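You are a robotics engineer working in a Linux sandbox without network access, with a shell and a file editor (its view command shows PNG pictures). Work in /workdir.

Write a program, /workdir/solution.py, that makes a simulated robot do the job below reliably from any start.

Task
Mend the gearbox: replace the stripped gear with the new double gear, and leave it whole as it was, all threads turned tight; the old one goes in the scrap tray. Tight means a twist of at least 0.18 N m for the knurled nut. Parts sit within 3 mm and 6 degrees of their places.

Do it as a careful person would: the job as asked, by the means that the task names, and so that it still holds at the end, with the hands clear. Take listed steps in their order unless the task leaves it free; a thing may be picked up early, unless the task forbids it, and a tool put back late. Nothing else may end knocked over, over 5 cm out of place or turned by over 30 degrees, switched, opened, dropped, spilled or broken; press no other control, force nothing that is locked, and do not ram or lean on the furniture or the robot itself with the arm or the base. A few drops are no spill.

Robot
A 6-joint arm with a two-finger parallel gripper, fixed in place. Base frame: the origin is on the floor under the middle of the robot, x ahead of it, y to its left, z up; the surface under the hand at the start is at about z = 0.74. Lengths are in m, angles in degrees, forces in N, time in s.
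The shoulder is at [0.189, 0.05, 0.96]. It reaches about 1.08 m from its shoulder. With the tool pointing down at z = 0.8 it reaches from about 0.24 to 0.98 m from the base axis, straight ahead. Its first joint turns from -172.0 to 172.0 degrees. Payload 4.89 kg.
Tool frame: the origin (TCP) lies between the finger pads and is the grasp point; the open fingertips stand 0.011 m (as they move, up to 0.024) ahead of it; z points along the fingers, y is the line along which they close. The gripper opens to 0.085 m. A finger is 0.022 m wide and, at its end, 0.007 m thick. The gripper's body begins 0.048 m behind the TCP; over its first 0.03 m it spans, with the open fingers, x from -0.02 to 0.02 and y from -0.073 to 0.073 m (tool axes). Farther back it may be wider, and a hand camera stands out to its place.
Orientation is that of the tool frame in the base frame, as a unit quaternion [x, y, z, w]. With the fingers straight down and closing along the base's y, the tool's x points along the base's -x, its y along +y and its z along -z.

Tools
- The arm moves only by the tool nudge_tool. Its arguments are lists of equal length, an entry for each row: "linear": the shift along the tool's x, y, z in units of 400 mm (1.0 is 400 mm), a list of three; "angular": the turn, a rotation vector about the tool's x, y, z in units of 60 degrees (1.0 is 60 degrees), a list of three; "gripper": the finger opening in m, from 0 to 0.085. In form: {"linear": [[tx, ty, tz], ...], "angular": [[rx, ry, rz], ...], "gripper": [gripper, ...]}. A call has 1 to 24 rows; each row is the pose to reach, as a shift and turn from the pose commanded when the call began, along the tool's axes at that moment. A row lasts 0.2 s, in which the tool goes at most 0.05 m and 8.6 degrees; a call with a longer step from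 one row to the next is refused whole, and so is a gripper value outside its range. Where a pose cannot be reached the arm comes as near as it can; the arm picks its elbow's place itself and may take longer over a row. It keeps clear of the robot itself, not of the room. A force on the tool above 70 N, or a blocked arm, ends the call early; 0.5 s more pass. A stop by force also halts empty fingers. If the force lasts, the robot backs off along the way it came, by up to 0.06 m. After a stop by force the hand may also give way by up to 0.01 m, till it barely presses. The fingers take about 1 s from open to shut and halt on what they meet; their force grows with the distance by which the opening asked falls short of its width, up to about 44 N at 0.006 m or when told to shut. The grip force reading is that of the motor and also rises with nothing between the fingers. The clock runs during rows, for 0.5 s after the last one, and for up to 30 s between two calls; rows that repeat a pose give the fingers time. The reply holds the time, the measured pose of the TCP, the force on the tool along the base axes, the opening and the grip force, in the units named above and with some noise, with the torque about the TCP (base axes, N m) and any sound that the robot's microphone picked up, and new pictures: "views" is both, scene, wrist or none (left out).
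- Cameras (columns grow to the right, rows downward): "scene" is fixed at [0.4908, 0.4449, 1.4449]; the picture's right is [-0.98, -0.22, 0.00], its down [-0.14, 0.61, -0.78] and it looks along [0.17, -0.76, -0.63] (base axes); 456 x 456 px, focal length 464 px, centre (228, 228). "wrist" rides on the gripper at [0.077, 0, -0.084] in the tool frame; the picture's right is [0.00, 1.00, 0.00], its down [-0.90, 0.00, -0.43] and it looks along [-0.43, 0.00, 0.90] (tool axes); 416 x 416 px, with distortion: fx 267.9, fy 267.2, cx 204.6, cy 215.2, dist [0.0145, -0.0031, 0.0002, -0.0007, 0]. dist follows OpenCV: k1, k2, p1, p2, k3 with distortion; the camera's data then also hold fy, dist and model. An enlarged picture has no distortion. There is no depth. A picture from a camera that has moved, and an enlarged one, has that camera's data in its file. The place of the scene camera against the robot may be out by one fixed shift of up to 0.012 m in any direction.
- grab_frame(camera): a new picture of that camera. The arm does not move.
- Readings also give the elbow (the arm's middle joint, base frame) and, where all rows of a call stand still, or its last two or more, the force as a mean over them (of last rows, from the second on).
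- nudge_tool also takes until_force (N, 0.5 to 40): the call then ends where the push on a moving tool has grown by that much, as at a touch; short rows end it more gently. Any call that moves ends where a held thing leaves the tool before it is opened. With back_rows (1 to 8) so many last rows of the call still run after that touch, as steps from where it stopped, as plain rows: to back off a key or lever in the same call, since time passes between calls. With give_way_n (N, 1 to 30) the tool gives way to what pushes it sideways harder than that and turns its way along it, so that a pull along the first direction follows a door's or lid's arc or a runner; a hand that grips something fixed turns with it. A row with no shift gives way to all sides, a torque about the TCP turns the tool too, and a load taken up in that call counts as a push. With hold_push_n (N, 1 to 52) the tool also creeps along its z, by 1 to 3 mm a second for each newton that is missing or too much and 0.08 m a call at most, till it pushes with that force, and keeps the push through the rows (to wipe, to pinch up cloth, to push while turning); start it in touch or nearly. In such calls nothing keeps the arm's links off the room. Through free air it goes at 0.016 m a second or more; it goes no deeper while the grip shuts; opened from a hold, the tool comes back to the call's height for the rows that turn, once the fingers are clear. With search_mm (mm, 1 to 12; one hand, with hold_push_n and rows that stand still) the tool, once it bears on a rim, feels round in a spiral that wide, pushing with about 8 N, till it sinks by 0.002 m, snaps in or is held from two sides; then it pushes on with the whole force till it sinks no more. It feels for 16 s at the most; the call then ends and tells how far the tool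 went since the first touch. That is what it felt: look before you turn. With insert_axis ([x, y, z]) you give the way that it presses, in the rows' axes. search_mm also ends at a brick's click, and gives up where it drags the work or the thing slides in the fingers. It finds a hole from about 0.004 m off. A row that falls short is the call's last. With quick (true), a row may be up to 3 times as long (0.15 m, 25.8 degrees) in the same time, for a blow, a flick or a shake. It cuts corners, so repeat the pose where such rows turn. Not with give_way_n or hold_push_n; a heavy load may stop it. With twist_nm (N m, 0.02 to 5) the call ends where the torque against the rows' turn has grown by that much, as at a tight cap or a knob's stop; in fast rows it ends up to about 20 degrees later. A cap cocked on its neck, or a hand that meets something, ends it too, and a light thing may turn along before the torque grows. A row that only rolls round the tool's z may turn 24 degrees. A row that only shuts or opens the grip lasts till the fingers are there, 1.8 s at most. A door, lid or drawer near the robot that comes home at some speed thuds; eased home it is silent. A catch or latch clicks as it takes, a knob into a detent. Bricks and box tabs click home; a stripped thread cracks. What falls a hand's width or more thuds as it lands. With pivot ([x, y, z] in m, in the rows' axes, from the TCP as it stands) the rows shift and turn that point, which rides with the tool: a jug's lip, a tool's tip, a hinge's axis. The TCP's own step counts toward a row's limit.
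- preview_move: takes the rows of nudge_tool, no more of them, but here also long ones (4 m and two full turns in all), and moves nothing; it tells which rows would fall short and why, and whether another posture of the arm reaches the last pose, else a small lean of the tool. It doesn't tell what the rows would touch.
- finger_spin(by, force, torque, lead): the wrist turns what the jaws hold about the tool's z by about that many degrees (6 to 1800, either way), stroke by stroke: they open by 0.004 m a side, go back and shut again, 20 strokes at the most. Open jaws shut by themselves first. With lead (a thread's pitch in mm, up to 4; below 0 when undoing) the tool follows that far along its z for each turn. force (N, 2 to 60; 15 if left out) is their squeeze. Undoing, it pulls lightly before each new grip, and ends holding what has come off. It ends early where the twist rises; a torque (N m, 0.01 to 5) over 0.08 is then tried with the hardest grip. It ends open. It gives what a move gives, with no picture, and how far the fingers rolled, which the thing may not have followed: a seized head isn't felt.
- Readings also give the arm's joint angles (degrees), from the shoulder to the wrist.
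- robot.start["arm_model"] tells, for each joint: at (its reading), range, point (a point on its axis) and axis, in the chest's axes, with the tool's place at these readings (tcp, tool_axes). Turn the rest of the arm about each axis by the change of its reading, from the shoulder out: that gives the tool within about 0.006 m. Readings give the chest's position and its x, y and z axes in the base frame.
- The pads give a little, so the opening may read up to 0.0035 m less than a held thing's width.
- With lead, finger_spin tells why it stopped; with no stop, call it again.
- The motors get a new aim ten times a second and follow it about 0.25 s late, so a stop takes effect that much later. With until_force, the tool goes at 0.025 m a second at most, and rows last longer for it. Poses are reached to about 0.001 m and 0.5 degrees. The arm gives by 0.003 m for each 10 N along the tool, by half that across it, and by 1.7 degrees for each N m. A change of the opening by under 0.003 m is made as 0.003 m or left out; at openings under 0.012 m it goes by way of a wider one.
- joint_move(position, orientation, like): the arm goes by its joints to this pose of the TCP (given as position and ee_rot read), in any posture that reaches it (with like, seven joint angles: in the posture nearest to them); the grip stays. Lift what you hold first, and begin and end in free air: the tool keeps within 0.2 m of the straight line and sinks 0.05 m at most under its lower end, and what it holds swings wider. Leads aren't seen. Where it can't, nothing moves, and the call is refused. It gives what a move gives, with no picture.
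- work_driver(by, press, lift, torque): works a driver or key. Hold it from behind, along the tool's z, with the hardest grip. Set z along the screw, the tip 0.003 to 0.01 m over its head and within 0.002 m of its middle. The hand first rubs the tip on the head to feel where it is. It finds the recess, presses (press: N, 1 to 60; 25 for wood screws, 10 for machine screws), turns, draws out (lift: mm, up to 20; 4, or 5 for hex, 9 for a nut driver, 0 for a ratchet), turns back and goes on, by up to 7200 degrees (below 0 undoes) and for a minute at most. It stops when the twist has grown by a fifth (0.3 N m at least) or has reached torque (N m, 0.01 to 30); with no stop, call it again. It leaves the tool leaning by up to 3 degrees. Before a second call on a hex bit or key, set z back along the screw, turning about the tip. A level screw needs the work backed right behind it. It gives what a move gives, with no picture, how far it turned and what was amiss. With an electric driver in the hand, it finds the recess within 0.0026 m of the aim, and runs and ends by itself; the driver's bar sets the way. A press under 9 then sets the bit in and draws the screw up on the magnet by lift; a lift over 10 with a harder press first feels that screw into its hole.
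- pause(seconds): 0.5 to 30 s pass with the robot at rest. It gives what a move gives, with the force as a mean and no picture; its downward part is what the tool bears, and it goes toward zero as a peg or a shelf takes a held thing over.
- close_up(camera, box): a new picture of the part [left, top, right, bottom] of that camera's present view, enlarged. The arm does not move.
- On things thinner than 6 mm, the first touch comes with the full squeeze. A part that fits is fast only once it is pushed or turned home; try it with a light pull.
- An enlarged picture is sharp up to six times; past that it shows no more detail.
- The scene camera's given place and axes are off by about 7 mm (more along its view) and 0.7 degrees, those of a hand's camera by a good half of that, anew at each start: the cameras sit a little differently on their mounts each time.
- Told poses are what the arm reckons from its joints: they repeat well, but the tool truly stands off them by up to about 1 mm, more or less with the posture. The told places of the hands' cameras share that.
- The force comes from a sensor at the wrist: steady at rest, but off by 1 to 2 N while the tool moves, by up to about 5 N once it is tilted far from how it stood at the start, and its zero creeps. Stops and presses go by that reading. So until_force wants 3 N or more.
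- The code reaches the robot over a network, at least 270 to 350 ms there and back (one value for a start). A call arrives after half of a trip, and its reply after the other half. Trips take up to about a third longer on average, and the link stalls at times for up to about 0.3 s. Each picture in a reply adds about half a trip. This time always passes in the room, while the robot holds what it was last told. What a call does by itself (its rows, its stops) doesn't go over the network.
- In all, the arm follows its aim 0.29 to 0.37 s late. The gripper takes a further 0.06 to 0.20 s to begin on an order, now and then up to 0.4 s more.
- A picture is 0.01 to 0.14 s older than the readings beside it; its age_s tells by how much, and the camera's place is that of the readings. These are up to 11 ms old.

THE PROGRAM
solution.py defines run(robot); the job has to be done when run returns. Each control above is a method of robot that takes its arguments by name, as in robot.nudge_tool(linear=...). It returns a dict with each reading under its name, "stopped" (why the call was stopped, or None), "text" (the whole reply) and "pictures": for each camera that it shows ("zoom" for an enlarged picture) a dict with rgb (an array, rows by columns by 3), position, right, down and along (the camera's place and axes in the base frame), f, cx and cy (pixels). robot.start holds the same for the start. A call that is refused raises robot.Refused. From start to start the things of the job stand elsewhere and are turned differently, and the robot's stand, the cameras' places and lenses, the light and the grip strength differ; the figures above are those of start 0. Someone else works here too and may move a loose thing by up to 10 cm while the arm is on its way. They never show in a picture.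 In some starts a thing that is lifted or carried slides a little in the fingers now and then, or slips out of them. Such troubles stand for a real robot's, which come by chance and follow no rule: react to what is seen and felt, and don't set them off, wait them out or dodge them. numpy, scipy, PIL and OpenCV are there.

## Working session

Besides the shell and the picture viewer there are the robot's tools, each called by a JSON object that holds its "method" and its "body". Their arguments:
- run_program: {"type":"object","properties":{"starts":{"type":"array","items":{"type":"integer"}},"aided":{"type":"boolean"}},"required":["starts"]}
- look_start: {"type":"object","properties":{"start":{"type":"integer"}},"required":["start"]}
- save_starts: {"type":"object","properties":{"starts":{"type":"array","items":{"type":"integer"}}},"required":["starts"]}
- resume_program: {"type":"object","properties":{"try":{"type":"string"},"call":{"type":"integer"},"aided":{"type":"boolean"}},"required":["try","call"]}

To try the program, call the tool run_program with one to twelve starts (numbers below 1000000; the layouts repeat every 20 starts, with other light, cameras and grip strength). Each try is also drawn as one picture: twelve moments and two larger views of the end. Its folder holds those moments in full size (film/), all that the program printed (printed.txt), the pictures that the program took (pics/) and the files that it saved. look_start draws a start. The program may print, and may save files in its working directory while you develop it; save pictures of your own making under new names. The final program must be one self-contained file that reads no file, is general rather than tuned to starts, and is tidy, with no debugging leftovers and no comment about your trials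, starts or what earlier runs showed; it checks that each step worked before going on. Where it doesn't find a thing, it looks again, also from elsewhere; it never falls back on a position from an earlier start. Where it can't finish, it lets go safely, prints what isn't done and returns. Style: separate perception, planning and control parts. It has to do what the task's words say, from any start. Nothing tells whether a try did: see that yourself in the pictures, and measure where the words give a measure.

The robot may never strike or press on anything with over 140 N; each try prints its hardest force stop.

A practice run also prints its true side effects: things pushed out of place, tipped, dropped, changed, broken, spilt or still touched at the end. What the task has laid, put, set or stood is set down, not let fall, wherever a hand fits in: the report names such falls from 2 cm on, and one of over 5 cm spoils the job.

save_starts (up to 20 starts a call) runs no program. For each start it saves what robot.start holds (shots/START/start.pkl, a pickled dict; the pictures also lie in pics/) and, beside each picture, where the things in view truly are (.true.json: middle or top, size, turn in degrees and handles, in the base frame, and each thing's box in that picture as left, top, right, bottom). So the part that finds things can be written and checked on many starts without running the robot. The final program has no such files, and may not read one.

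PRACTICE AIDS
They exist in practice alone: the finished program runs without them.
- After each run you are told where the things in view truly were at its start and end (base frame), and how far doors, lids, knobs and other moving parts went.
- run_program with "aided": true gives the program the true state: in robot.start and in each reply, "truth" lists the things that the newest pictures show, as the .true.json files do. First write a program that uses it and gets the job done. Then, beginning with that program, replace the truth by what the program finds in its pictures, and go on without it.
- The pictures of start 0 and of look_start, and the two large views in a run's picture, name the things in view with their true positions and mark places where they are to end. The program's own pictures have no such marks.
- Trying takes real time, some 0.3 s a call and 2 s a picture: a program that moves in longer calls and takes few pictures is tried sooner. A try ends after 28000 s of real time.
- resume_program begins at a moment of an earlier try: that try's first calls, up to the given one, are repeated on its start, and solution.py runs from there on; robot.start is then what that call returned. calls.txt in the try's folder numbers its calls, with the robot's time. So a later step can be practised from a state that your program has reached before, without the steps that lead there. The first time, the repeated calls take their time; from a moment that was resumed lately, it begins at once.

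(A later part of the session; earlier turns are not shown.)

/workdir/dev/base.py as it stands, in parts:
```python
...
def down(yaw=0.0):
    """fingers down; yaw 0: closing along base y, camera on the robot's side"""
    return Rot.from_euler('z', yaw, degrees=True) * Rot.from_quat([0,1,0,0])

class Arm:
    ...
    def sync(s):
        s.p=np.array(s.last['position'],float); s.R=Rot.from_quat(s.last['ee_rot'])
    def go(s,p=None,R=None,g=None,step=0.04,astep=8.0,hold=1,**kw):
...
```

{"method": "run_program", "body": {"starts": [2], "aided": true}}

```text
start 2: the program crashed; ended at 8 s after 9 calls; force stops 0; side effects: none; picture: runs/002_start2/film.png
truly, at the start (base frame, m): double gear middle [0.683, -0.711, 0.76], turned -56.0 degrees; output gear middle [0.635, -0.533, 0.811], turned -90.0 degrees; bearing bridge middle [0.635, -0.5, 0.814], turned -90.0 degrees; knurled nut middle [0.635, -0.427, 0.825], turned -90.0 degrees; knurled nut middle [0.635, -0.573, 0.825], turned -90.0 degrees; stripped gear middle [0.635, -0.496, 0.798], turned -90.0 degrees; scrap tray top [0.66, -0.295, 0.754], turned -90.0 degrees; scrap tray middle [0.66, -0.295, 0.763], turned -90.0 degrees; motor pinion middle [0.635, -0.46, 0.791], turned to 0.0 degrees (shut 0.0, open 360.0); gearbox frame middle [0.635, -0.5, 0.788], turned -90.0 degrees; gearbox project board middle [0.645, -0.5, 0.749], turned -90.0 degrees; control knob middle [0.741, 0.037, 0.752], turned -90.0 degrees; fuse middle [0.795, 0.028, 0.753], turned -90.0 degrees; gearbox leaflet middle [0.957, -0.22, 0.873], turned -89.0 degrees
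truly, at the end (base frame, m): double gear middle [0.683, -0.711, 0.76], turned -56.0 degrees; output gear middle [0.635, -0.533, 0.811], turned -90.0 degrees; bearing bridge middle [0.635, -0.5, 0.814], turned -90.0 degrees; knurled nut middle [0.635, -0.427, 0.825], turned -90.0 degrees; knurled nut middle [0.635, -0.573, 0.825], turned -90.0 degrees; stripped gear middle [0.635, -0.496, 0.798], turned -90.0 degrees; motor pinion middle [0.635, -0.46, 0.791], turned to 0.0 degrees (shut 0.0, open 360.0); gearbox frame middle [0.635, -0.5, 0.788], turned -90.0 degrees; gearbox project board middle [0.645, -0.5, 0.749], turned -90.0 degrees; scrap tray middle [0.66, -0.295, 0.763], turned -90.0 degrees; hand towel middle [0.927, -0.592, 0.757], its own corners [[0.989, -0.569, 0.743], [1.02, -0.714, 0.744], [0.956, -0.597, 0.774], [0.885, -0.446, 0.743]], 39% lying open
truly, parts that move: motor pinion turns from 0 (shut) to 360 (open) degrees: 0 at the start, 0 to 0 on the way, 0 at the end
dict_keys(['stopped', 'text', 't', 'position', 'ee_rot', 'ft_force', 'torque', 'opening', 'grasp_force', 'joint angles', 'elbow', 'chest position', 'chest axes', 'truth', 'pictures', 'arm_model'])
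2.07 times; it has an f, cx and cy of its own
3.80 times; it has an f, cx and cy of its own
{'position': array([ 0.2592, -1.034 ,  1.4305]), 'right': array([ 0.8547, -0.519 ,  0.    ]), 'down': array([-0.3233, -0.5324, -0.7824]), 'along': array([ 0.4061,  0.6687, -0.6228]), 'f': 2266.2, 'cx': 117.8, 'cy': 26.6, 'age_s': 0.084, 'rgb': (456, 456, 3)}
t: 4.3
position: [0.6345, -0.5006, 0.9099]
ee_rot: [-0.001, 1.0, 0.0, 0.0]
ft_force: [-0.5, 0.7, 0.2]
torque: [-0.11, -0.05, 0.02]
opening: 0.0851
grasp_force: 0.1
joint angles: [-51.2, 41.2, 0.0, 67.8, 109.0, 90.0, -51.3]
elbow: [0.241, -0.214, 1.2801]
joints allow a turn about the tool's z of: [220.0, -120.0]
chest position: [-0.0, 0.0001, 0.9599]
chest axes: [[1.0, -0.0001, 0.0], [0.0001, 1.0, 0.0], [0.0, 0.0, 1.0]] [ 0.635 -0.5    0.91 ]
1.60 times; it has an f, cx and cy of its own
{'position': array([ 0.5569, -0.5003,  0.9947]), 'right': array([-2.4e-03,  1.0e+00,  5.0e-04]), 'down': array([0.9036, 0.0019, 0.4284]), 'along': array([ 0.4284,  0.0015, -0.9036]), 'f': 429.0, 'cx': 208.6, 'cy': 227.4, 'age_s': 0.05, 'rgb': (416, 416, 3)}
t: 7.2
position: [0.5848, -0.5003, 0.8502]
ee_rot: [-0.001, 1.0, 0.0, 0.0]
ft_force: [0.3, 0.8, 0.4]
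torque: [-0.11, 0.04, 0.04]
opening: 0.0851
grasp_force: 0.0
joint angles: [-54.3, 39.8, 0.0, 79.9, 119.8, 90.0, -54.4]
elbow: [0.2249, -0.217, 1.286]
joints allow a turn about the tool's z of: [230.0, -120.0]
chest position: [-0.0, 0.0001, 0.9599]
chest axes: [[1.0, 0.0, 0.0], [0.0, 1.0, 0.0], [0.0, 0.0, 1.0]] [ 0.585 -0.5    0.85 ]
Traceback (most recent call last):
  File "solution.py", line 44, in run
    zoom('wrist',c,130)
    ~~~~^^^^^^^^^^^^^^^
  File "solution.py", line 37, in zoom
    r=robot.close_up(camera=cam,box=[int(u-half),int(w-half),int(u+half),int(w+half)])
Refused: 444 is not a number from 0 to 416
```

```bash
cd /workdir; ls -R runs | head -60; cat runs/002_start2/calls.txt; python3 -c "
import cv2,glob,numpy as np
fs=sorted(glob.glob('runs/002_start2/pics/*.png'));print(fs)
"
```

```text
runs:
002_start2

runs/002_start2:
calls.txt
film
film.png
pics
printed.txt
solution.py

runs/002_start2/film:
00_0s.png
01_0s.png
02_1s.png
03_1s.png
04_1s.png
05_1s.png
06_7s.png
07_7s.png
08_7s.png
09_7s.png
10_8s.png
11_8s.png

runs/002_start2/pics:
000_scene.json
000_scene.png
000_wrist.json
000_wrist.png
001_zoom.json
001_zoom.png
002_scene.json
002_scene.png
003_zoom.json
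003_zoom.png
004_wrist.json
004_wrist.png
005_wrist.json
005_wrist.png
006_zoom.json
006_zoom.png
007_wrist.json
007_wrist.png
009_wrist.json
009_wrist.png
1 0.2 s close_up
2 0.8 s grab_frame
3 1.3 s close_up
4 4.3 s nudge_tool
5 4.9 s grab_frame
6 5.4 s close_up
7 7.2 s nudge_tool
8 7.8 s grab_frame
['runs/002_start2/pics/000_scene.png', 'runs/002_start2/pics/000_wrist.png', 'runs/002_start2/pics/001_zoom.png', 'runs/002_start2/pics/002_scene.png', 'runs/002_start2/pics/003_zoom.png', 'runs/002_start2/pics/004_wrist.png', 'runs/002_start2/pics/005_wrist.png', 'runs/002_start2/pics/006_zoom.png', 'runs/002_start2/pics/007_wrist.png', 'runs/002_start2/pics/009_wrist.png']
```

```bash
cd /workdir; cat > dev/mont.py <<'E'
import sys,cv2,numpy as np,os
out=sys.argv[1]; n=int(sys.argv[2]); sz=int(sys.argv[3]); fs=sys.argv[4:]
ims=[]
for f in fs:
    im=cv2.imread(f); im=cv2.resize(im,(sz,int(sz*im.shape[0]/im.shape[1])),interpolation=cv2.INTER_CUBIC if sz>im.shape[1] else cv2.INTER_AREA)
    c=np.zeros((sz,sz,3),np.uint8); c[:min(sz,im.shape[0])]=im[:sz]
    lab='/'.join([p for p in f.split('/') if p not in('runs','pics')])[:-4]
    cv2.putText(c,lab,(3,12),0,0.4,(0,0,0),3);cv2.putText(c,lab,(3,12),0,0.4,(0,255,255),1); ims.append(c)
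while len(ims)%n: ims.append(np.zeros_like(ims[0]))
cv2.imwrite(out,np.vstack([np.hstack(ims[i:i+n]) for i in range(0,len(ims),n)]))
E
P=runs/002_start2/pics; python3 dev/mont.py dev/m.png 2 750 $P/001_zoom.png $P/003_zoom.png $P/006_zoom.png $P/007_wrist.png
```

```text
(no output)
```

View /workdir/dev/m.png

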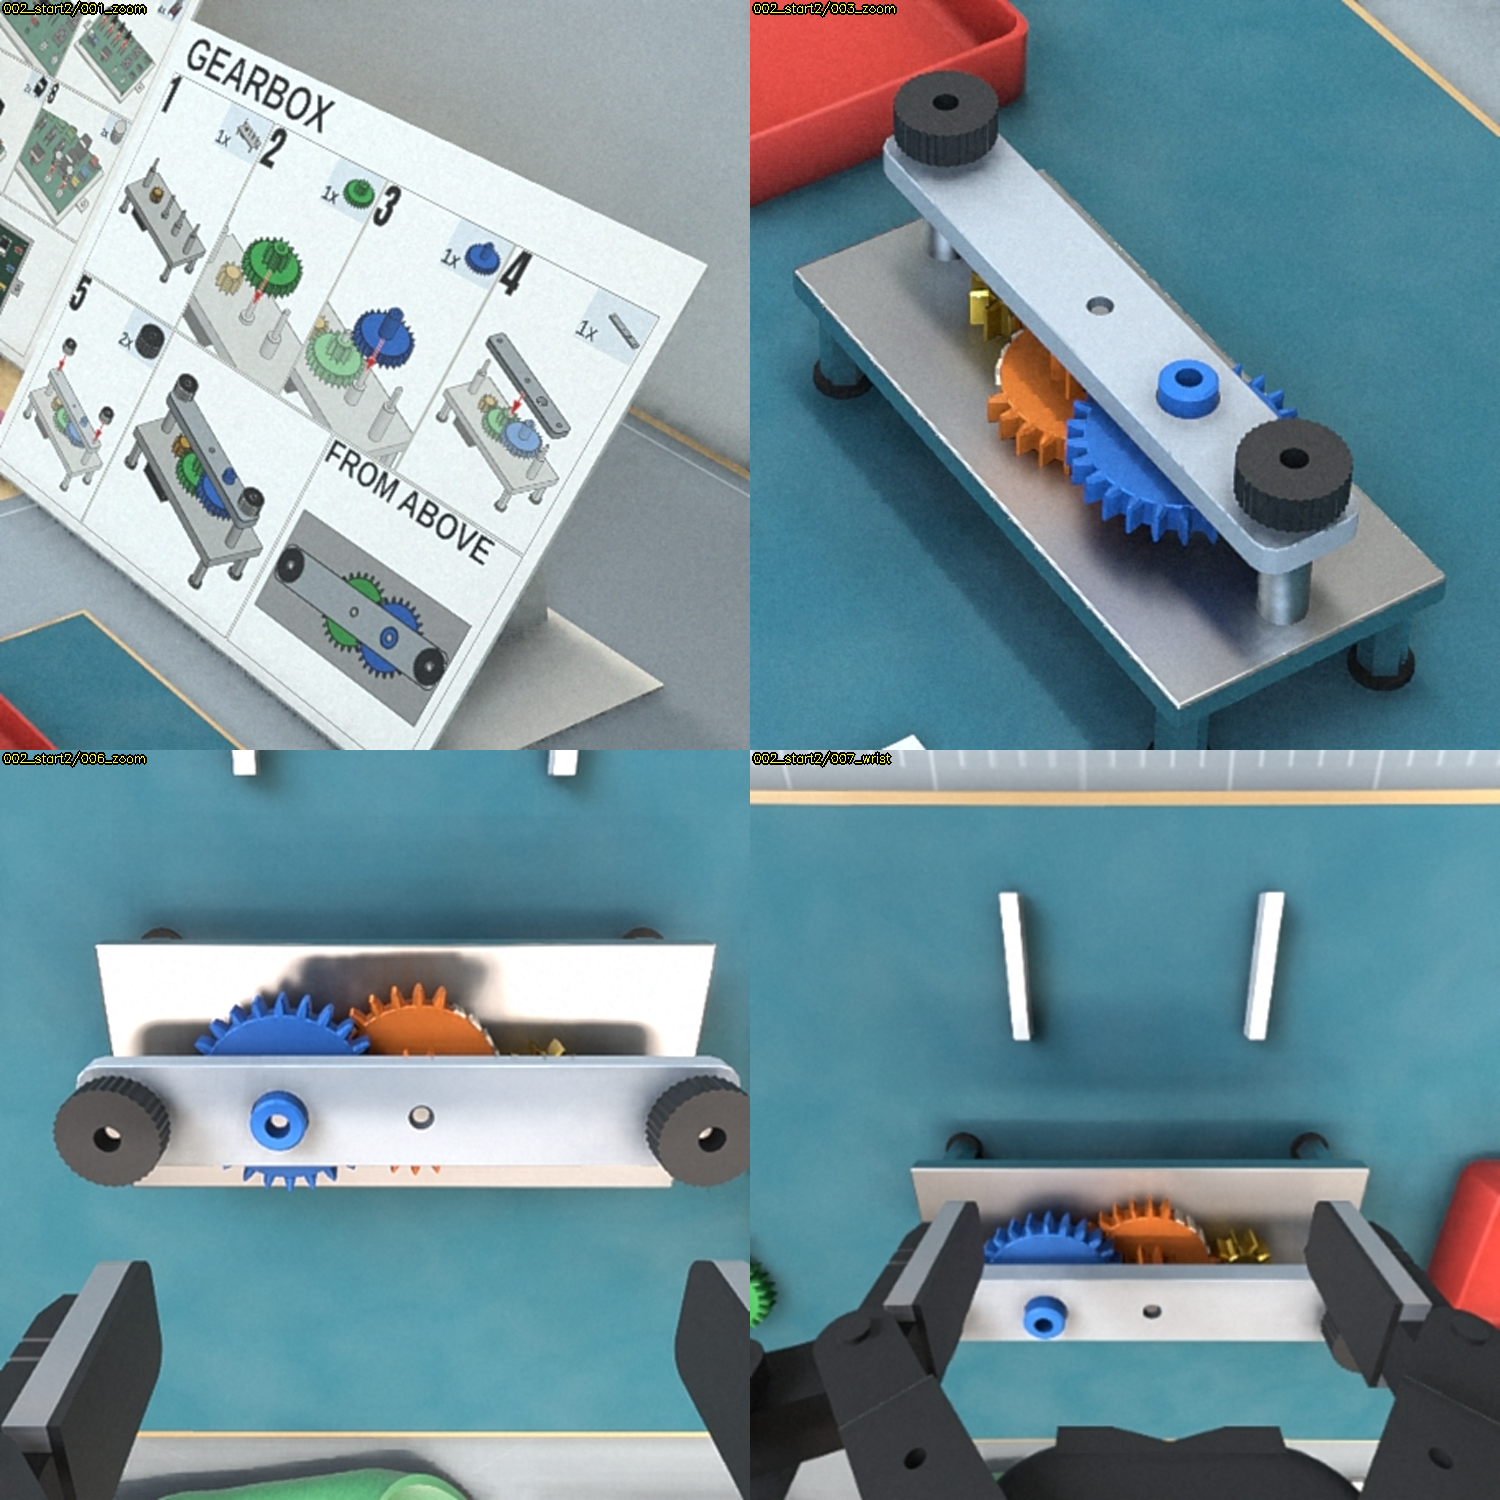

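```bash
cd /workdir; cat dev/base.py > solution.py; cat >> solution.py <<'E'

def short(r):
    return ' | '.join(l for l in r['text'].split('\n') if not l.startswith(('chest','elbow')))
def run(robot):
    a=Arm(robot)
    c=np.array([0.635,-0.5,0.0])
    spot=c+[-0.02,-0.13,0]
    a.go(spot+[0,0,0.9],down(90))
    for g in (0.085,0.056,0.04,0.026,0.014,0.0):
        a.go(spot+[0,0,0.782],g=g,hold=6)
        r=a.go(spot+[0,0,0.75],step=0.002,until_force=3)
        print(g,short(r))
        r=robot.pause(seconds=0.5); print('   ',short(r))
    a.go(spot+[0,0,0.9],g=0.045)
    n=c+[0,-0.073,0]
    a.go(n+[0,0,0.9],down(90),views='wrist')
    r=a.go(n+[0,0,0.843],views='wrist',hold=3); print(short(r))
    for i in range(3):
        r=robot.finger_spin(by=-720,lead=-1.0,force=30,torque=1.0); print(short(r))
        r=robot.grab_frame(camera='wrist')
        print([ (t['name'],t['centre'],t['yaw']) for t in r['truth'] if 'nut' in t['name']])
E
```

```text
(no output)
```

{"method": "run_program", "body": {"starts": [2], "aided": true}}

```text
start 2: the program ran to its end; ended at 243 s after 28 calls; force stops 0; side effects: gear nut1 is still touched; picture: runs/003_start2/film.png
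truly, at the start (base frame, m): double gear middle [0.683, -0.711, 0.76], turned -56.0 degrees; output gear middle [0.635, -0.533, 0.811], turned -90.0 degrees; bearing bridge middle [0.635, -0.5, 0.814], turned -90.0 degrees; knurled nut middle [0.635, -0.427, 0.825], turned -90.0 degrees; knurled nut middle [0.635, -0.573, 0.825], turned -90.0 degrees; stripped gear middle [0.635, -0.496, 0.798], turned -90.0 degrees; scrap tray top [0.66, -0.295, 0.754], turned -90.0 degrees; scrap tray middle [0.66, -0.295, 0.763], turned -90.0 degrees; motor pinion middle [0.635, -0.46, 0.791], turned to 0.0 degrees (shut 0.0, open 360.0); gearbox frame middle [0.635, -0.5, 0.788], turned -90.0 degrees; gearbox project board middle [0.645, -0.5, 0.749], turned -90.0 degrees; control knob middle [0.741, 0.037, 0.752], turned -90.0 degrees; fuse middle [0.795, 0.028, 0.753], turned -90.0 degrees; gearbox leaflet middle [0.957, -0.22, 0.873], turned -89.0 degrees
truly, at the end (base frame, m): double gear middle [0.683, -0.711, 0.76], turned -56.0 degrees; output gear middle [0.635, -0.533, 0.811], turned -90.0 degrees; bearing bridge middle [0.635, -0.5, 0.814], turned -90.0 degrees; knurled nut middle [0.635, -0.427, 0.825], turned -90.0 degrees; knurled nut middle [0.635, -0.573, 0.836], turned -90.0 degrees; stripped gear middle [0.635, -0.496, 0.798], turned -90.0 degrees; scrap tray top [0.66, -0.295, 0.754], turned -90.0 degrees; gearbox frame middle [0.635, -0.5, 0.788], turned -90.0 degrees; motor pinion middle [0.635, -0.46, 0.791], turned to 0.0 degrees (shut 0.0, open 360.0); gearbox project board middle [0.645, -0.5, 0.749], turned -90.0 degrees; scrap tray middle [0.66, -0.295, 0.763], turned -90.0 degrees; hand towel middle [0.927, -0.592, 0.757], its own corners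 [[0.989, -0.569, 0.743], [1.02, -0.714, 0.744], [0.956, -0.597, 0.774], [0.885, -0.446, 0.743]], 39% lying open
truly, parts that move: motor pinion turns from 0 (shut) to 360 (open) degrees: 0 at the start, 0 to 0 on the way, 0 at the end
5] | mean force: [-0.12, 0.59, 0.68] | torque: [-0.12, 0.0, 0.0] | opening: 0.0143 | grasp_force: 0.2 | joint angles: [-57.8, 60.2, 0.0, 53.0, 113.2, 90.0, -147.5]
0.0 t: 40.2 | position: [0.6147, -0.6303, 0.7736] | ee_rot: [-0.705, 0.709, 0.001, 0.0] | ft_force: [-0.2, 0.3, 1.3] | torque: [-0.06, -0.03, 0.02] | opening: 0.0 | grasp_force: 30.4 | joint angles: [-57.8, 60.3, 0.0, 53.0, 113.2, 90.0, -147.5] | joints allow a turn about the tool's z of: [320.0, -20.0] | stopped in row 7: the force on the tool changed by as much as was asked; the commanded pose now lies on the row's line, as far along as the tool got
    t: 41.5 | position: [0.6147, -0.6303, 0.7736] | ee_rot: [-0.705, 0.709, 0.001, -0.001] | ft_force: [-0.4, 0.5, 1.2] | mean force: [-0.45, 0.42, 1.14] | torque: [-0.07, -0.06, 0.01] | opening: 0.0 | grasp_force: 30.7 | joint angles: [-57.8, 60.3, 0.0, 53.0, 113.2, 90.0, -147.5]
t: 47.5 | position: [0.6349, -0.5728, 0.8427] | ee_rot: [0.709, -0.705, -0.001, -0.001] | ft_force: [-0.2, 1.4, 1.0] | mean force: [-0.07, 0.95, 0.35] | torque: [-0.2, -0.04, 0.04] | opening: 0.0449 | grasp_force: 0.1 | joint angles: [-54.4, 51.8, 0.0, 58.9, 110.5, 90.0, -144.7] | joints allow a turn about the tool's z of: [320.0, -30.0]
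t: 112.0 | position: [0.6351, -0.573, 0.846] | ee_rot: [-0.707, 0.708, 0.002, 0.004] | ft_force: [0.3, 0.1, -0.2] | mean force: [0.36, 0.08, -0.14] | torque: [-0.01, 0.06, 0.01] | opening: 0.0387 | grasp_force: 0.1 | joint angles: [-54.5, 51.7, 0.0, 58.4, 109.7, 89.6, -144.5] | fingers rolled: -720.0 | strokes: 5
[('knurled nut', [0.635, -0.427, 0.825], -90.0), ('knurled nut', [0.635, -0.573, 0.827], -90.0)]
t: 179.1 | position: [0.635, -0.5727, 0.8484] | ee_rot: [-0.705, 0.709, 0.004, 0.001] | ft_force: [0.3, 0.4, -0.3] | mean force: [0.28, 0.35, -0.2] | torque: [-0.09, 0.04, 0.01] | opening: 0.0387 | grasp_force: 0.1 | joint angles: [-54.4, 51.7, 0.0, 58.0, 109.2, 90.0, -144.1] | fingers rolled: -720.0 | strokes: 5
[('knurled nut', [0.635, -0.427, 0.825], -90.0), ('knurled nut', [0.635, -0.573, 0.829], -90.0)]
t: 242.3 | position: [0.635, -0.573, 0.8563] | ee_rot: [-0.706, 0.708, -0.002, -0.002] | ft_force: [0.1, 0.3, -0.3] | torque: [-0.05, 0.0, 0.0] | opening: 0.026 | grasp_force: 41.0 | joint angles: [-54.3, 50.9, 0.0, 58.5, 109.7, 90.3, -144.1] | fingers rolled: -720.0 | strokes: 5 | stopped: it has come off its thread and is still held
[('knurled nut', [0.635, -0.427, 0.825], -90.0), ('knurled nut', [0.635, -0.573, 0.836], -90.0)]
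```

```bash
cd /workdir; cut -c1-190 runs/003_start2/printed.txt | head -12; cat runs/003_start2/calls.txt | tail -12; ls runs/003_start2/pics/*.png; P=runs/003_start2/pics; python3 dev/mont.py dev/m.png 3 416 $(ls $P/*wrist.png | tail -5)
```

```text
0.085 t: 9.8 | position: [0.614, -0.6304, 0.7605] | ee_rot: [-0.705, 0.709, 0.001, 0.0] | ft_force: [-0.1, 0.6, 1.2] | torque: [-0.07, 0.0, 0.03] | opening: 0.0851 | grasp_force: 0.0 | joint
    t: 11.2 | position: [0.6141, -0.6304, 0.7606] | ee_rot: [-0.705, 0.709, 0.001, 0.0] | ft_force: [-0.1, 0.5, 0.7] | mean force: [-0.2, 0.54, 0.81] | torque: [-0.09, 0.02, 0.02] | opening:
0.056 t: 16.3 | position: [0.6155, -0.63, 0.7695] | ee_rot: [-0.705, 0.709, 0.001, 0.0] | ft_force: [-0.3, 0.6, 0.9] | torque: [-0.12, -0.03, 0.03] | opening: 0.0563 | grasp_force: 0.3 | joi
    t: 17.7 | position: [0.6156, -0.63, 0.7695] | ee_rot: [-0.705, 0.709, 0.001, -0.001] | ft_force: [-0.3, 0.8, 0.6] | mean force: [-0.18, 0.7, 0.64] | torque: [-0.13, -0.01, 0.02] | openin
0.04 t: 22.4 | position: [0.6154, -0.6298, 0.7723] | ee_rot: [-0.705, 0.709, 0.001, -0.001] | ft_force: [0.0, 0.3, 0.8] | torque: [-0.07, -0.02, 0.01] | opening: 0.0405 | grasp_force: 0.1 | 
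    t: 23.7 | position: [0.6155, -0.6298, 0.7723] | ee_rot: [-0.705, 0.709, 0.001, -0.001] | ft_force: [0.1, 0.5, 0.3] | mean force: [0.0, 0.5, 0.43] | torque: [-0.08, 0.01, 0.02] | opening:
0.026 t: 28.3 | position: [0.6146, -0.6305, 0.7735] | ee_rot: [-0.705, 0.709, 0.001, 0.0] | ft_force: [-0.1, 0.2, 1.2] | torque: [-0.07, -0.01, 0.03] | opening: 0.0264 | grasp_force: 0.0 | j
    t: 29.7 | position: [0.6146, -0.6305, 0.7735] | ee_rot: [-0.705, 0.709, 0.001, -0.001] | ft_force: [-0.1, 0.3, 0.8] | mean force: [0.0, 0.33, 0.83] | torque: [-0.06, 0.01, 0.02] | openin
0.014 t: 34.2 | position: [0.6154, -0.6296, 0.774] | ee_rot: [-0.705, 0.709, 0.001, 0.0] | ft_force: [-0.1, 0.6, 0.9] | torque: [-0.1, -0.01, 0.02] | opening: 0.0143 | grasp_force: 0.1 | joi
    t: 35.6 | position: [0.6154, -0.6296, 0.774] | ee_rot: [-0.705, 0.709, 0.001, -0.001] | ft_force: [-0.1, 0.6, 0.5] | mean force: [-0.12, 0.59, 0.68] | torque: [-0.12, 0.0, 0.0] | opening
0.0 t: 40.2 | position: [0.6147, -0.6303, 0.7736] | ee_rot: [-0.705, 0.709, 0.001, 0.0] | ft_force: [-0.2, 0.3, 1.3] | torque: [-0.06, -0.03, 0.02] | opening: 0.0 | grasp_force: 30.4 | joint
    t: 41.5 | position: [0.6147, -0.6303, 0.7736] | ee_rot: [-0.705, 0.709, 0.001, -0.001] | ft_force: [-0.4, 0.5, 1.2] | mean force: [-0.45, 0.42, 1.14] | torque: [-0.07, -0.06, 0.01] | ope
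17 37.9 s nudge_tool
18 40.2 s nudge_tool
19 41.5 s pause
20 43.5 s nudge_tool
21 45.3 s nudge_tool
22 47.5 s nudge_tool
23 112.0 s finger_spin
24 112.3 s grab_frame
25 179.1 s finger_spin
26 179.5 s grab_frame
27 242.3 s finger_spin
28 242.7 s grab_frame
runs/003_start2/pics/000_scene.png
runs/003_start2/pics/000_wrist.png
runs/003_start2/pics/028_wrist.png
runs/003_start2/pics/030_wrist.png
runs/003_start2/pics/033_wrist.png
runs/003_start2/pics/036_wrist.png
runs/003_start2/pics/039_wrist.png
```

View /workdir/dev/m.png

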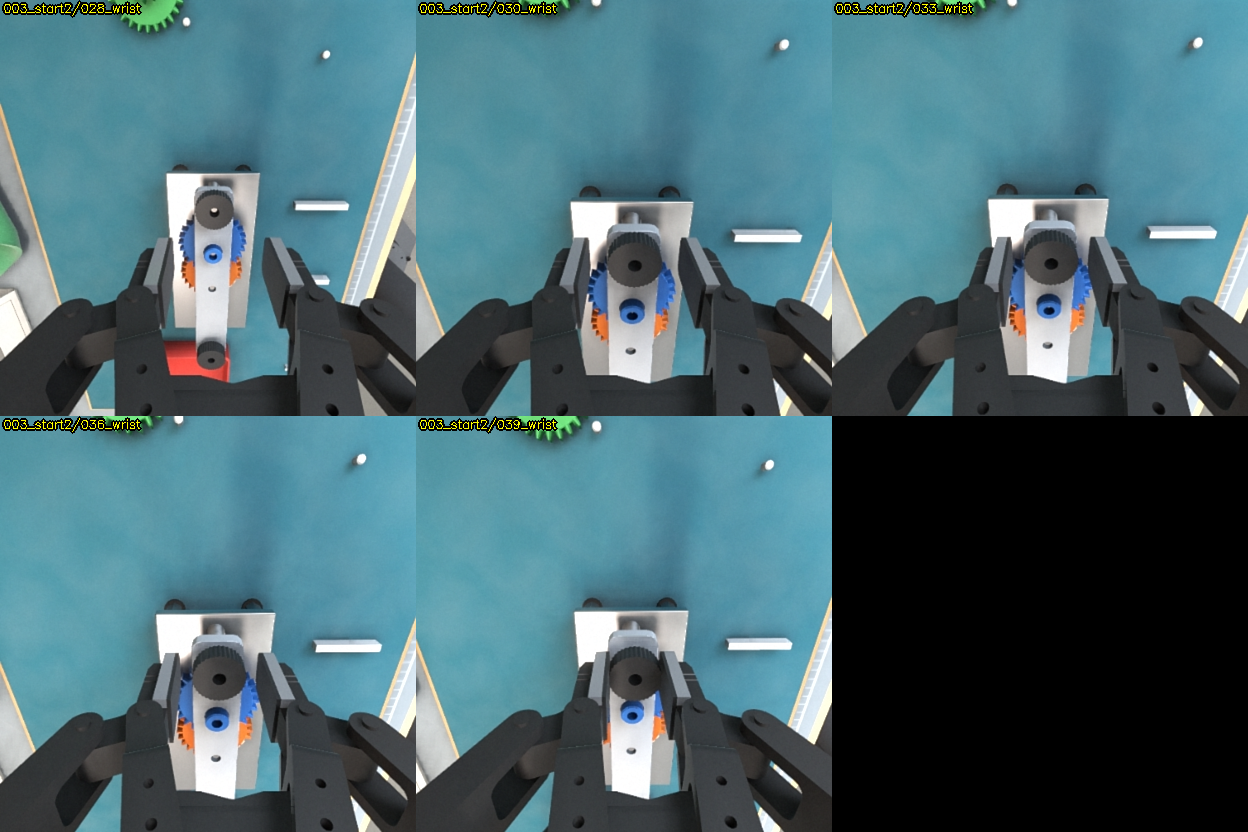

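```bash
cd /workdir; ls -l --time-style=full-iso solution.py runs/003_start2/ | head; cat dev/base.py > solution.py; cat >> solution.py <<'E'

def short(r):
    return ' | '.join(l for l in r['text'].split('\n') if not l.startswith(('chest','elbow','joint')))
def run(robot):
    a=Arm(robot); a.g=0.0
    c=np.array([0.635,-0.5,0.0])
    def zoom(pt,half,cam='wrist'):
        v=robot.grab_frame(camera=cam)['pictures'][cam]
        d=np.array(pt)-v['position']; W=v['rgb'].shape[0]
        u=v['cx']+v['f']*d@v['right']/(d@v['along']); w=v['cy']+v['f']*d@v['down']/(d@v['along'])
        u=np.clip(u,half,W-half); w=np.clip(w,half,W-half)
        r=robot.close_up(camera=cam,box=[int(u-half),int(w-half),int(u-half)+2*half,int(w-half)+2*half])
        print('   ',[ (t['name'],t.get('centre'),t.get('yaw'),t.get('tilt')) for t in r.get('truth',[]) if 'board' not in t['name'] and 'frame' not in t['name']])
    def P(x,y,z): return c+[x,y,z]
    a.go(P(0,-0.073,0.88),down(90),hold=3); zoom(P(0,-0.073,0.83),60)
    a.go(P(0.09,-0.073,0.88)); a.go(P(0.09,-0.073,0.785))
    print(short(a.go(P(0.09,-0.073,0.77),step=0.002,until_force=3)))
    a.go(g=0.045,hold=4); a.go(P(0.09,-0.073,0.89))
    a.go(P(0,0.073,0.89)); a.go(P(0,0.073,0.843),hold=3)
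    r=robot.finger_spin(by=-1800,lead=-1.0,force=30,torque=1.0); print(short(r))
    r=robot.finger_spin(by=-1800,lead=-1.0,force=30,torque=1.0); print(short(r))
    a.last=r; a.sync(); a.g=0
    a.go(P(0,0.073,0.88),down(90),hold=3); zoom(P(0,0.073,0.83),60)
    a.go(P(0.09,0.073,0.88)); a.go(P(0.09,0.073,0.785))
    print(short(a.go(P(0.09,0.073,0.77),step=0.002,until_force=3)))
    a.go(g=0.045,hold=4); a.go(P(0.09,0.073,0.89))
    a.go(P(0,0,0.90)); zoom(P(0,0,0.818),130)
    a.go(P(0,0,0.833),hold=3); print(short(a.go(g=0.0,hold=6))); zoom(P(0,-0.03,0.818),130)
    print(short(a.go(P(0,0,0.86),step=0.004))); a.go(P(0,0,0.88)); zoom(P(0,-0.03,0.85),130)
    a.go(P(-0.11,0,0.88)); a.go(P(-0.11,0,0.80)); zoom(P(-0.11,-0.03,0.77),130)
    print(short(a.go(P(-0.11,0,0.77),step=0.002,until_force=3)))
    a.go(g=0.045,hold=4); a.go(P(-0.11,0,0.89),views='both')
    a.go(P(0,0.02,0.89)); zoom(P(0,0,0.8),130); zoom(P(0,0,0.8),50,'scene')
    a.go(P(0,-0.0325,0.89),g=0.03); a.go(P(0,-0.0325,0.834),hold=3); print(short(a.go(g=0.0,hold=6))); zoom(P(0,-0.0325,0.81),80)
    print(short(a.go(P(0,-0.0325,0.86),step=0.004))); a.go(P(0,-0.0325,0.88)); zoom(P(0,-0.0325,0.85),80)
    a.go(P(0.09,0,0.88)); a.go(P(0.09,0,0.80))
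    print(short(a.go(P(0.09,0,0.77),step=0.002,until_force=3)))
    a.go(g=0.04,hold=4); a.go(P(0.09,0,0.89),views='both')
    a.go(P(0,0.02,0.89)); zoom(P(0,0,0.8),130); zoom(P(0,0,0.8),50,'scene')
    a.go(P(0,0.004,0.89),g=0.04); a.go(P(0,0.004,0.821),hold=3); print(short(a.go(g=0.0,hold=6))); zoom(P(0,0.004,0.80),80)
    print(short(a.go(P(0,0.004,0.85),step=0.004))); a.go(P(0,0.004,0.88)); zoom(P(0,0.004,0.85),80)
    a.go(P(0.025,0.205,0.88)); a.go(P(0.025,0.205,0.80))
    print(short(a.go(P(0.025,0.205,0.77),step=0.002,until_force=3)))
    a.go(g=0.04,hold=4); a.go(P(0.025,0.205,0.89),views='both',g=0.085)
    a.go(P(0,0.06,0.87)); zoom(P(0,0,0.8),130); zoom(P(0,0,0.8),50,'scene')
    a.go(P(0,0.0,0.88),down(0)); a.go(P(0.0,0.0,0.86),down(0)*Rot.from_euler('y',-30,degrees=True)); zoom(P(0,0,0.8),130)
E
```

```text
-rw-r--r-- 1 agent agent 2311 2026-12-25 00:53:19.847077264 +0000 solution.py

runs/003_start2/:
total 1200
-rw-r--r-- 1 agent agent     555 1970-01-01 00:00:00.000000000 +0000 calls.txt
drwxr-xr-x 2 agent agent    4096 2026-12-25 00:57:13.571085806 +0000 film
-rw-r--r-- 1 agent agent 1201955 1970-01-01 00:00:00.000000000 +0000 film.png
drwxr-xr-x 2 agent agent    4096 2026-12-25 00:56:59.520381327 +0000 pics
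-rw-r--r-- 1 agent agent    6030 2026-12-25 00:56:59.535085293 +0000 printed.txt
-rw-r--r-- 1 agent agent    2311 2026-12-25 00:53:35.856654356 +0000 solution.py
```

{"method": "resume_program", "body": {"try": "003_start2", "call": 28, "aided": true}}

```text
start 2: the program ran to its end; ended at 497 s after 85 calls; force stops 0; side effects: gear base was pushed out of place; picture: runs/004_start2/film.png
truly, at the start (base frame, m): double gear middle [0.683, -0.711, 0.76], turned -56.0 degrees; output gear middle [0.635, -0.533, 0.811], turned -90.0 degrees; bearing bridge middle [0.635, -0.5, 0.814], turned -90.0 degrees; knurled nut middle [0.635, -0.427, 0.825], turned -90.0 degrees; knurled nut middle [0.635, -0.573, 0.825], turned -90.0 degrees; stripped gear middle [0.635, -0.496, 0.798], turned -90.0 degrees; scrap tray top [0.66, -0.295, 0.754], turned -90.0 degrees; scrap tray middle [0.66, -0.295, 0.763], turned -90.0 degrees; motor pinion middle [0.635, -0.46, 0.791], turned to 0.0 degrees (shut 0.0, open 360.0); gearbox frame middle [0.635, -0.5, 0.788], turned -90.0 degrees; gearbox project board middle [0.645, -0.5, 0.749], turned -90.0 degrees; control knob middle [0.741, 0.037, 0.752], turned -90.0 degrees; fuse middle [0.795, 0.028, 0.753], turned -90.0 degrees; gearbox leaflet middle [0.957, -0.22, 0.873], turned -89.0 degrees
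truly, at the end (base frame, m): double gear middle [0.683, -0.711, 0.76], turned -56.0 degrees; output gear middle [0.526, -0.535, 0.813], turned -91.0 degrees; bearing bridge middle [0.526, -0.502, 0.817], turned -90.0 degrees; knurled nut middle [0.526, -0.429, 0.835], turned -80.0 degrees; knurled nut middle [0.726, -0.572, 0.757], turned -89.0 degrees; stripped gear middle [0.526, -0.497, 0.801], turned -90.0 degrees; gearbox project board middle [0.645, -0.5, 0.749], turned -90.0 degrees; motor pinion middle [0.526, -0.461, 0.796], turned to 0.0 degrees (shut 0.0, open 360.0); gearbox frame middle [0.526, -0.501, 0.791], turned -90.0 degrees; scrap tray middle [0.66, -0.295, 0.763], turned -90.0 degrees; hand towel middle [0.927, -0.592, 0.757], its own corners [[0.989, -0.569, 0.743], [1.02, -0.714, 0.744], [0.956, -0.597, 0.774], [0.885, -0.446, 0.743]], 39% lying open; blue cloth middle [0.896, -0.813, 0.761], its own corners [[0.929, -0.789, 0.775], [0.904, -0.854, 0.741], [0.949, -0.773, 0.778], [0.912, -0.729, 0.741]], 24% lying open; gearbox leaflet middle [0.957, -0.22, 0.873], turned -89.0 degrees
truly, parts that move: motor pinion turns from 0 (shut) to 360 (open) degrees: 0 at the start, 0 to 0 on the way, 0 at the end
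5, 0.813], -91.0, 2), ('bearing bridge', [0.526, -0.502, 0.817], -90.0, 2), ('knurled nut', [0.526, -0.429, 0.835], -80.0, 2), ('knurled nut', [0.726, -0.572, 0.757], -89.0, 0), ('stripped gear', [0.526, -0.497, 0.801], -90.0, 2), ('scrap tray', None, -90.0, None), ('motor pinion', [0.526, -0.461, 0.796], None, None), ('scrap tray', [0.66, -0.295, 0.763], -90.0, 0), ('hand towel', [0.927, -0.592, 0.757], None, None), ('gearbox leaflet', [0.957, -0.22, 0.873], -89.0, 0)]
t: 481.4 | position: [0.6596, -0.295, 0.7777] | ee_rot: [0.708, -0.706, 0.009, 0.004] | ft_force: [0.4, -0.3, 0.6] | torque: [0.03, 0.03, 0.03] | opening: 0.0 | grasp_force: 33.1 | stopped in row 14: the force on the tool changed by as much as was asked; the commanded pose now lies on the row's line, as far along as the tool got
    [('double gear', [0.683, -0.711, 0.76], -56.0, 0), ('output gear', [0.526, -0.535, 0.813], -91.0, 2), ('bearing bridge', [0.526, -0.502, 0.817], -90.0, 2), ('knurled nut', [0.526, -0.429, 0.835], -80.0, 2), ('knurled nut', [0.726, -0.572, 0.757], -89.0, 0), ('stripped gear', [0.526, -0.497, 0.801], -90.0, 2), ('scrap tray', None, -90.0, None), ('motor pinion', [0.526, -0.461, 0.796], None, None), ('scrap tray', [0.66, -0.295, 0.763], -90.0, 0), ('hand towel', [0.927, -0.592, 0.757], None, None), ('gearbox leaflet', [0.957, -0.22, 0.873], -89.0, 0)]
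    [('double gear', [0.683, -0.711, 0.76], -56.0, 0), ('output gear', [0.526, -0.535, 0.813], -91.0, 2), ('bearing bridge', [0.526, -0.502, 0.817], -90.0, 2), ('knurled nut', [0.526, -0.429, 0.835], -80.0, 2), ('knurled nut', [0.726, -0.572, 0.757], -89.0, 0), ('stripped gear', [0.526, -0.497, 0.801], -90.0, 2), ('scrap tray', None, -90.0, None), ('motor pinion', [0.526, -0.461, 0.796], None, None), ('scrap tray', [0.66, -0.295, 0.763], -90.0, 0), ('hand towel', [0.927, -0.592, 0.757], None, None), ('gearbox leaflet', [0.957, -0.22, 0.873], -89.0, 0)]
    [('double gear', [0.683, -0.711, 0.76], -56.0, 0), ('output gear', [0.526, -0.535, 0.813], -91.0, 2), ('bearing bridge', [0.526, -0.502, 0.817], -90.0, 2), ('knurled nut', [0.526, -0.429, 0.835], -80.0, 2), ('knurled nut', [0.726, -0.572, 0.757], -89.0, 0), ('stripped gear', [0.526, -0.497, 0.801], -90.0, 2), ('motor pinion', [0.526, -0.461, 0.796], None, None), ('scrap tray', [0.66, -0.295, 0.763], -90.0, 0), ('hand towel', [0.927, -0.592, 0.757], None, None), ('blue cloth', [0.896, -0.813, 0.761], None, None), ('gearbox leaflet', [0.957, -0.22, 0.873], -89.0, 0)]
```

```bash
cd /workdir; ls runs
```

```text
002_start2
003_start2
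004_start2
```

```bash
cd /workdir; grep -v '^    \[' runs/004_start2/printed.txt | cut -c1-420 | head -8; grep '^    \[' runs/004_start2/printed.txt | head -3 | cut -c1-600; sed -n 28,46p runs/004_start2/calls.txt
```

```text
t: 251.7 | position: [0.7254, -0.5731, 0.7772] | ee_rot: [0.709, -0.705, 0.001, -0.001] | ft_force: [0.5, 0.6, 1.1] | torque: [-0.12, 0.05, 0.03] | opening: 0.026 | grasp_force: 40.9 | stopped in row 7: the force on the tool changed by as much as was asked; the commanded pose now lies on the row's line, as far along as the tool got
t: 324.3 | position: [0.6352, -0.4268, 0.8467] | ee_rot: [0.768, -0.641, -0.004, -0.001] | ft_force: [0.3, 0.3, -0.2] | mean force: [0.36, 0.39, -0.09] | torque: [-0.04, 0.03, 0.02] | opening: 0.0387 | grasp_force: 0.0 | fingers rolled: -730.0 | strokes: 5
t: 389.3 | position: [0.6346, -0.4259, 0.8494] | ee_rot: [0.765, -0.644, 0.004, 0.002] | ft_force: [0.2, 0.0, -0.4] | mean force: [0.36, -0.09, -0.36] | torque: [-0.02, 0.03, 0.01] | opening: 0.0387 | grasp_force: 0.1 | fingers rolled: -720.0 | strokes: 5
t: 398.5 | position: [0.7252, -0.4272, 0.7736] | ee_rot: [0.708, -0.706, -0.001, -0.001] | ft_force: [-0.2, 0.7, 0.7] | torque: [-0.1, -0.03, 0.02] | opening: 0.0 | grasp_force: 30.8 | stopped in row 8: the force on the tool changed by as much as was asked; the commanded pose now lies on the row's line, as far along as the tool got
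t: 410.9 | position: [0.6352, -0.4993, 0.8334] | ee_rot: [0.708, -0.706, -0.001, -0.001] | ft_force: [0.0, 0.2, 0.1] | mean force: [0.01, 0.16, 0.14] | torque: [-0.05, 0.01, 0.03] | opening: 0.0279 | grasp_force: 41.2
t: 414.5 | position: [0.6349, -0.4996, 0.8583] | ee_rot: [0.708, -0.706, 0.004, 0.004] | ft_force: [-0.3, -0.1, -10.6] | torque: [-0.54, 0.02, 0.03] | opening: 0.0279 | grasp_force: 40.5
t: 422.9 | position: [0.5259, -0.5017, 0.8343] | ee_rot: [0.708, -0.706, 0.007, 0.004] | ft_force: [-3.7, 4.5, -2.6] | torque: [0.0, 0.16, 0.03] | opening: 0.0279 | grasp_force: 40.8 | stopped in row 3: the force on the tool changed by as much as was asked; the commanded pose now lies on the row's line, as far along as the tool got
t: 438.9 | position: [0.6354, -0.5334, 0.8295] | ee_rot: [0.708, -0.706, 0.01, 0.004] | ft_force: [-0.5, 0.9, 0.3] | mean force: [-0.33, 0.9, 0.42] | torque: [-0.13, -0.06, 0.03] | opening: 0.0 | grasp_force: 32.5
    [('double gear', [0.683, -0.711, 0.76], -56.0, 0), ('output gear', [0.635, -0.533, 0.811], -90.0, 0), ('bearing bridge', [0.635, -0.5, 0.814], -90.0, 0), ('knurled nut', [0.635, -0.427, 0.825], -90.0, 0), ('knurled nut', [0.635, -0.573, 0.86], -89.0, 0), ('stripped gear', [0.635, -0.496, 0.798], -90.0, 0), ('scrap tray', None, -90.0, None), ('motor pinion', [0.635, -0.46, 0.791], None, None), ('scrap tray', [0.66, -0.295, 0.763], -90.0, 0), ('hand towel', [0.927, -0.592, 0.757], None, None)]
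    [('double gear', [0.683, -0.711, 0.76], -56.0, 0), ('output gear', [0.635, -0.533, 0.811], -90.0, 0), ('bearing bridge', [0.635, -0.5, 0.814], -90.0, 0), ('knurled nut', [0.635, -0.427, 0.829], -80.0, 0), ('knurled nut', [0.726, -0.572, 0.757], -89.0, 0), ('stripped gear', [0.635, -0.496, 0.798], -90.0, 0), ('scrap tray', None, -90.0, None), ('motor pinion', [0.635, -0.46, 0.791], None, None), ('scrap tray', [0.66, -0.295, 0.763], -90.0, 0), ('hand towel', [0.927, -0.592, 0.757], None, None), ('gearbox leaflet', [0.957, -0.22, 0.873], -89.0, 0)]
    [('double gear', [0.683, -0.711, 0.76], -56.0, 0), ('output gear', [0.635, -0.533, 0.811], -90.0, 0), ('bearing bridge', [0.635, -0.5, 0.814], -90.0, 0), ('knurled nut', [0.635, -0.427, 0.829], -80.0, 0), ('knurled nut', [0.726, -0.572, 0.757], -89.0, 0), ('stripped gear', [0.635, -0.496, 0.798], -90.0, 0), ('scrap tray', None, -90.0, None), ('motor pinion', [0.635, -0.46, 0.791], None, None), ('scrap tray', [0.66, -0.295, 0.763], -90.0, 0), ('hand towel', [0.927, -0.592, 0.757], None, None), ('gearbox leaflet', [0.957, -0.22, 0.873], -89.0, 0)]
28 242.7 s grab_frame
29 244.7 s nudge_tool
30 245.1 s grab_frame
31 245.6 s close_up
32 247.6 s nudge_tool
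33 249.4 s nudge_tool
34 251.7 s nudge_tool
35 254.1 s nudge_tool
36 255.8 s nudge_tool
37 258.0 s nudge_tool
38 260.0 s nudge_tool
39 324.3 s finger_spin
40 389.3 s finger_spin
41 391.2 s nudge_tool
42 391.6 s grab_frame
43 392.2 s close_up
44 394.1 s nudge_tool
45 395.9 s nudge_tool
46 398.5 s nudge_tool
```

```bash
cd /workdir; python3 - <<'E'
s=open('solution.py').read()
i=s.index("    a.go(P(0,-0.073,0.88),down(90),hold=3)"); j=s.index("    a.last=r; a.sync(); a.g=0")
s=s[:i]+"""    for i in range(3):
        r=robot.finger_spin(by=-720,lead=-1.0,force=30,torque=1.0); print(short(r))
        if r['stopped']: break
"""+s[j:]
s=s.replace("if 'board' not in t['name'] and 'frame' not in t['name']","if t['name'] in ('output gear','bearing bridge','stripped gear','gearbox frame')")
open('solution.py','w').write(s)
E
```

```text
(no output)
```

{"method": "resume_program", "body": {"try": "004_start2", "call": 40, "aided": true}}

```text
start 2: the program ran to its end; ended at 557 s after 74 calls; force stops 0; side effects: none; picture: runs/005_start2/film.png
truly, at the start (base frame, m): double gear middle [0.683, -0.711, 0.76], turned -56.0 degrees; output gear middle [0.635, -0.533, 0.811], turned -90.0 degrees; bearing bridge middle [0.635, -0.5, 0.814], turned -90.0 degrees; knurled nut middle [0.635, -0.427, 0.825], turned -90.0 degrees; knurled nut middle [0.635, -0.573, 0.825], turned -90.0 degrees; stripped gear middle [0.635, -0.496, 0.798], turned -90.0 degrees; scrap tray top [0.66, -0.295, 0.754], turned -90.0 degrees; scrap tray middle [0.66, -0.295, 0.763], turned -90.0 degrees; motor pinion middle [0.635, -0.46, 0.791], turned to 0.0 degrees (shut 0.0, open 360.0); gearbox frame middle [0.635, -0.5, 0.788], turned -90.0 degrees; gearbox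 project board middle [0.645, -0.5, 0.749], turned -90.0 degrees; control knob middle [0.741, 0.037, 0.752], turned -90.0 degrees; fuse middle [0.795, 0.028, 0.753], turned -90.0 degrees; gearbox leaflet middle [0.957, -0.22, 0.873], turned -89.0 degrees
truly, at the end (base frame, m): double gear middle [0.683, -0.711, 0.76], turned -56.0 degrees; output gear middle [0.725, -0.5, 0.763], turned -90.0 degrees; bearing bridge middle [0.525, -0.499, 0.763], turned -90.0 degrees; knurled nut middle [0.726, -0.428, 0.757], turned -90.0 degrees; knurled nut middle [0.726, -0.572, 0.757], turned -89.0 degrees; stripped gear middle [0.661, -0.296, 0.764], turned -90.0 degrees; motor pinion middle [0.635, -0.46, 0.791], turned to 0.0 degrees (shut 0.0, open 360.0); gearbox frame middle [0.635, -0.5, 0.788], turned -90.0 degrees; gearbox project board middle [0.645, -0.5, 0.749], turned -90.0 degrees; scrap tray middle [0.66, -0.295, 0.763], turned -90.0 degrees; hand towel middle [0.927, -0.592, 0.757], its own corners [[0.989, -0.569, 0.743], [1.02, -0.714, 0.744], [0.956, -0.597, 0.774], [0.885, -0.446, 0.743]], 39% lying open; blue cloth middle [0.896, -0.813, 0.761], its own corners [[0.929, -0.789, 0.775], [0.904, -0.854, 0.741], [0.949, -0.773, 0.778], [0.912, -0.729, 0.741]], 24% lying open; gearbox leaflet middle [0.957, -0.22, 0.873], turned -89.0 degrees
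truly, parts that move: motor pinion turns from 0 (shut) to 360 (open) degrees: 0 at the start, 0 to 0 on the way, 0 at the end
, -0.706, -0.001, -0.002] | ft_force: [0.5, 0.3, 0.3] | torque: [-0.05, 0.04, 0.04] | opening: 0.0141 | grasp_force: 41.0 | stopped in row 10: the force on the tool changed by as much as was asked; the commanded pose now lies on the row's line, as far along as the tool got
    [('output gear', [0.725, -0.5, 0.763], -90.0, 0), ('bearing bridge', [0.525, -0.499, 0.763], -90.0, 0), ('stripped gear', [0.635, -0.496, 0.798], -90.0, 0), ('gearbox frame', [0.635, -0.5, 0.788], -90.0, 0)]
    [('output gear', [0.725, -0.5, 0.763], -90.0, 0), ('bearing bridge', [0.525, -0.499, 0.763], -90.0, 0), ('stripped gear', [0.635, -0.496, 0.798], -90.0, 0), ('gearbox frame', [0.635, -0.5, 0.788], -90.0, 0)]
t: 528.9 | position: [0.6349, -0.4959, 0.8211] | ee_rot: [0.708, -0.706, -0.001, -0.002] | ft_force: [0.0, 0.2, -0.3] | mean force: [0.01, 0.32, -0.26] | torque: [-0.04, -0.01, 0.04] | opening: 0.0229 | grasp_force: 40.6
    [('output gear', [0.725, -0.5, 0.763], -90.0, 0), ('bearing bridge', [0.525, -0.499, 0.763], -90.0, 0), ('stripped gear', [0.635, -0.496, 0.798], -90.0, 0), ('gearbox frame', [0.635, -0.5, 0.788], -90.0, 0)]
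t: 532.7 | position: [0.6353, -0.4963, 0.8503] | ee_rot: [0.708, -0.706, -0.001, -0.002] | ft_force: [-0.7, -0.1, -0.6] | torque: [0.0, -0.1, 0.03] | opening: 0.0229 | grasp_force: 40.5
    [('output gear', [0.725, -0.5, 0.763], -90.0, 0), ('bearing bridge', [0.525, -0.499, 0.763], -90.0, 0), ('stripped gear', [0.635, -0.496, 0.857], -90.0, 0), ('gearbox frame', [0.635, -0.5, 0.788], -90.0, 0)]
t: 541.8 | position: [0.661, -0.2951, 0.7867] | ee_rot: [0.708, -0.706, -0.001, -0.002] | ft_force: [0.2, 0.2, 0.6] | torque: [-0.04, 0.02, 0.05] | opening: 0.0229 | grasp_force: 41.4 | stopped in row 9: the force on the tool changed by as much as was asked; the commanded pose now lies on the row's line, as far along as the tool got
    [('output gear', [0.725, -0.5, 0.763], -90.0, 0), ('bearing bridge', [0.525, -0.499, 0.763], -90.0, 0), ('stripped gear', [0.661, -0.296, 0.764], -90.0, 0), ('gearbox frame', [0.635, -0.5, 0.788], -90.0, 0)]
    [('output gear', [0.725, -0.5, 0.763], -90.0, 0), ('bearing bridge', [0.525, -0.499, 0.763], -90.0, 0), ('stripped gear', [0.661, -0.296, 0.764], -90.0, 0), ('gearbox frame', [0.635, -0.5, 0.788], -90.0, 0)]
    [('output gear', [0.725, -0.5, 0.763], -90.0, 0), ('bearing bridge', [0.525, -0.499, 0.763], -90.0, 0), ('stripped gear', [0.661, -0.296, 0.764], -90.0, 0), ('gearbox frame', [0.635, -0.5, 0.788], -90.0, 0)]
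```

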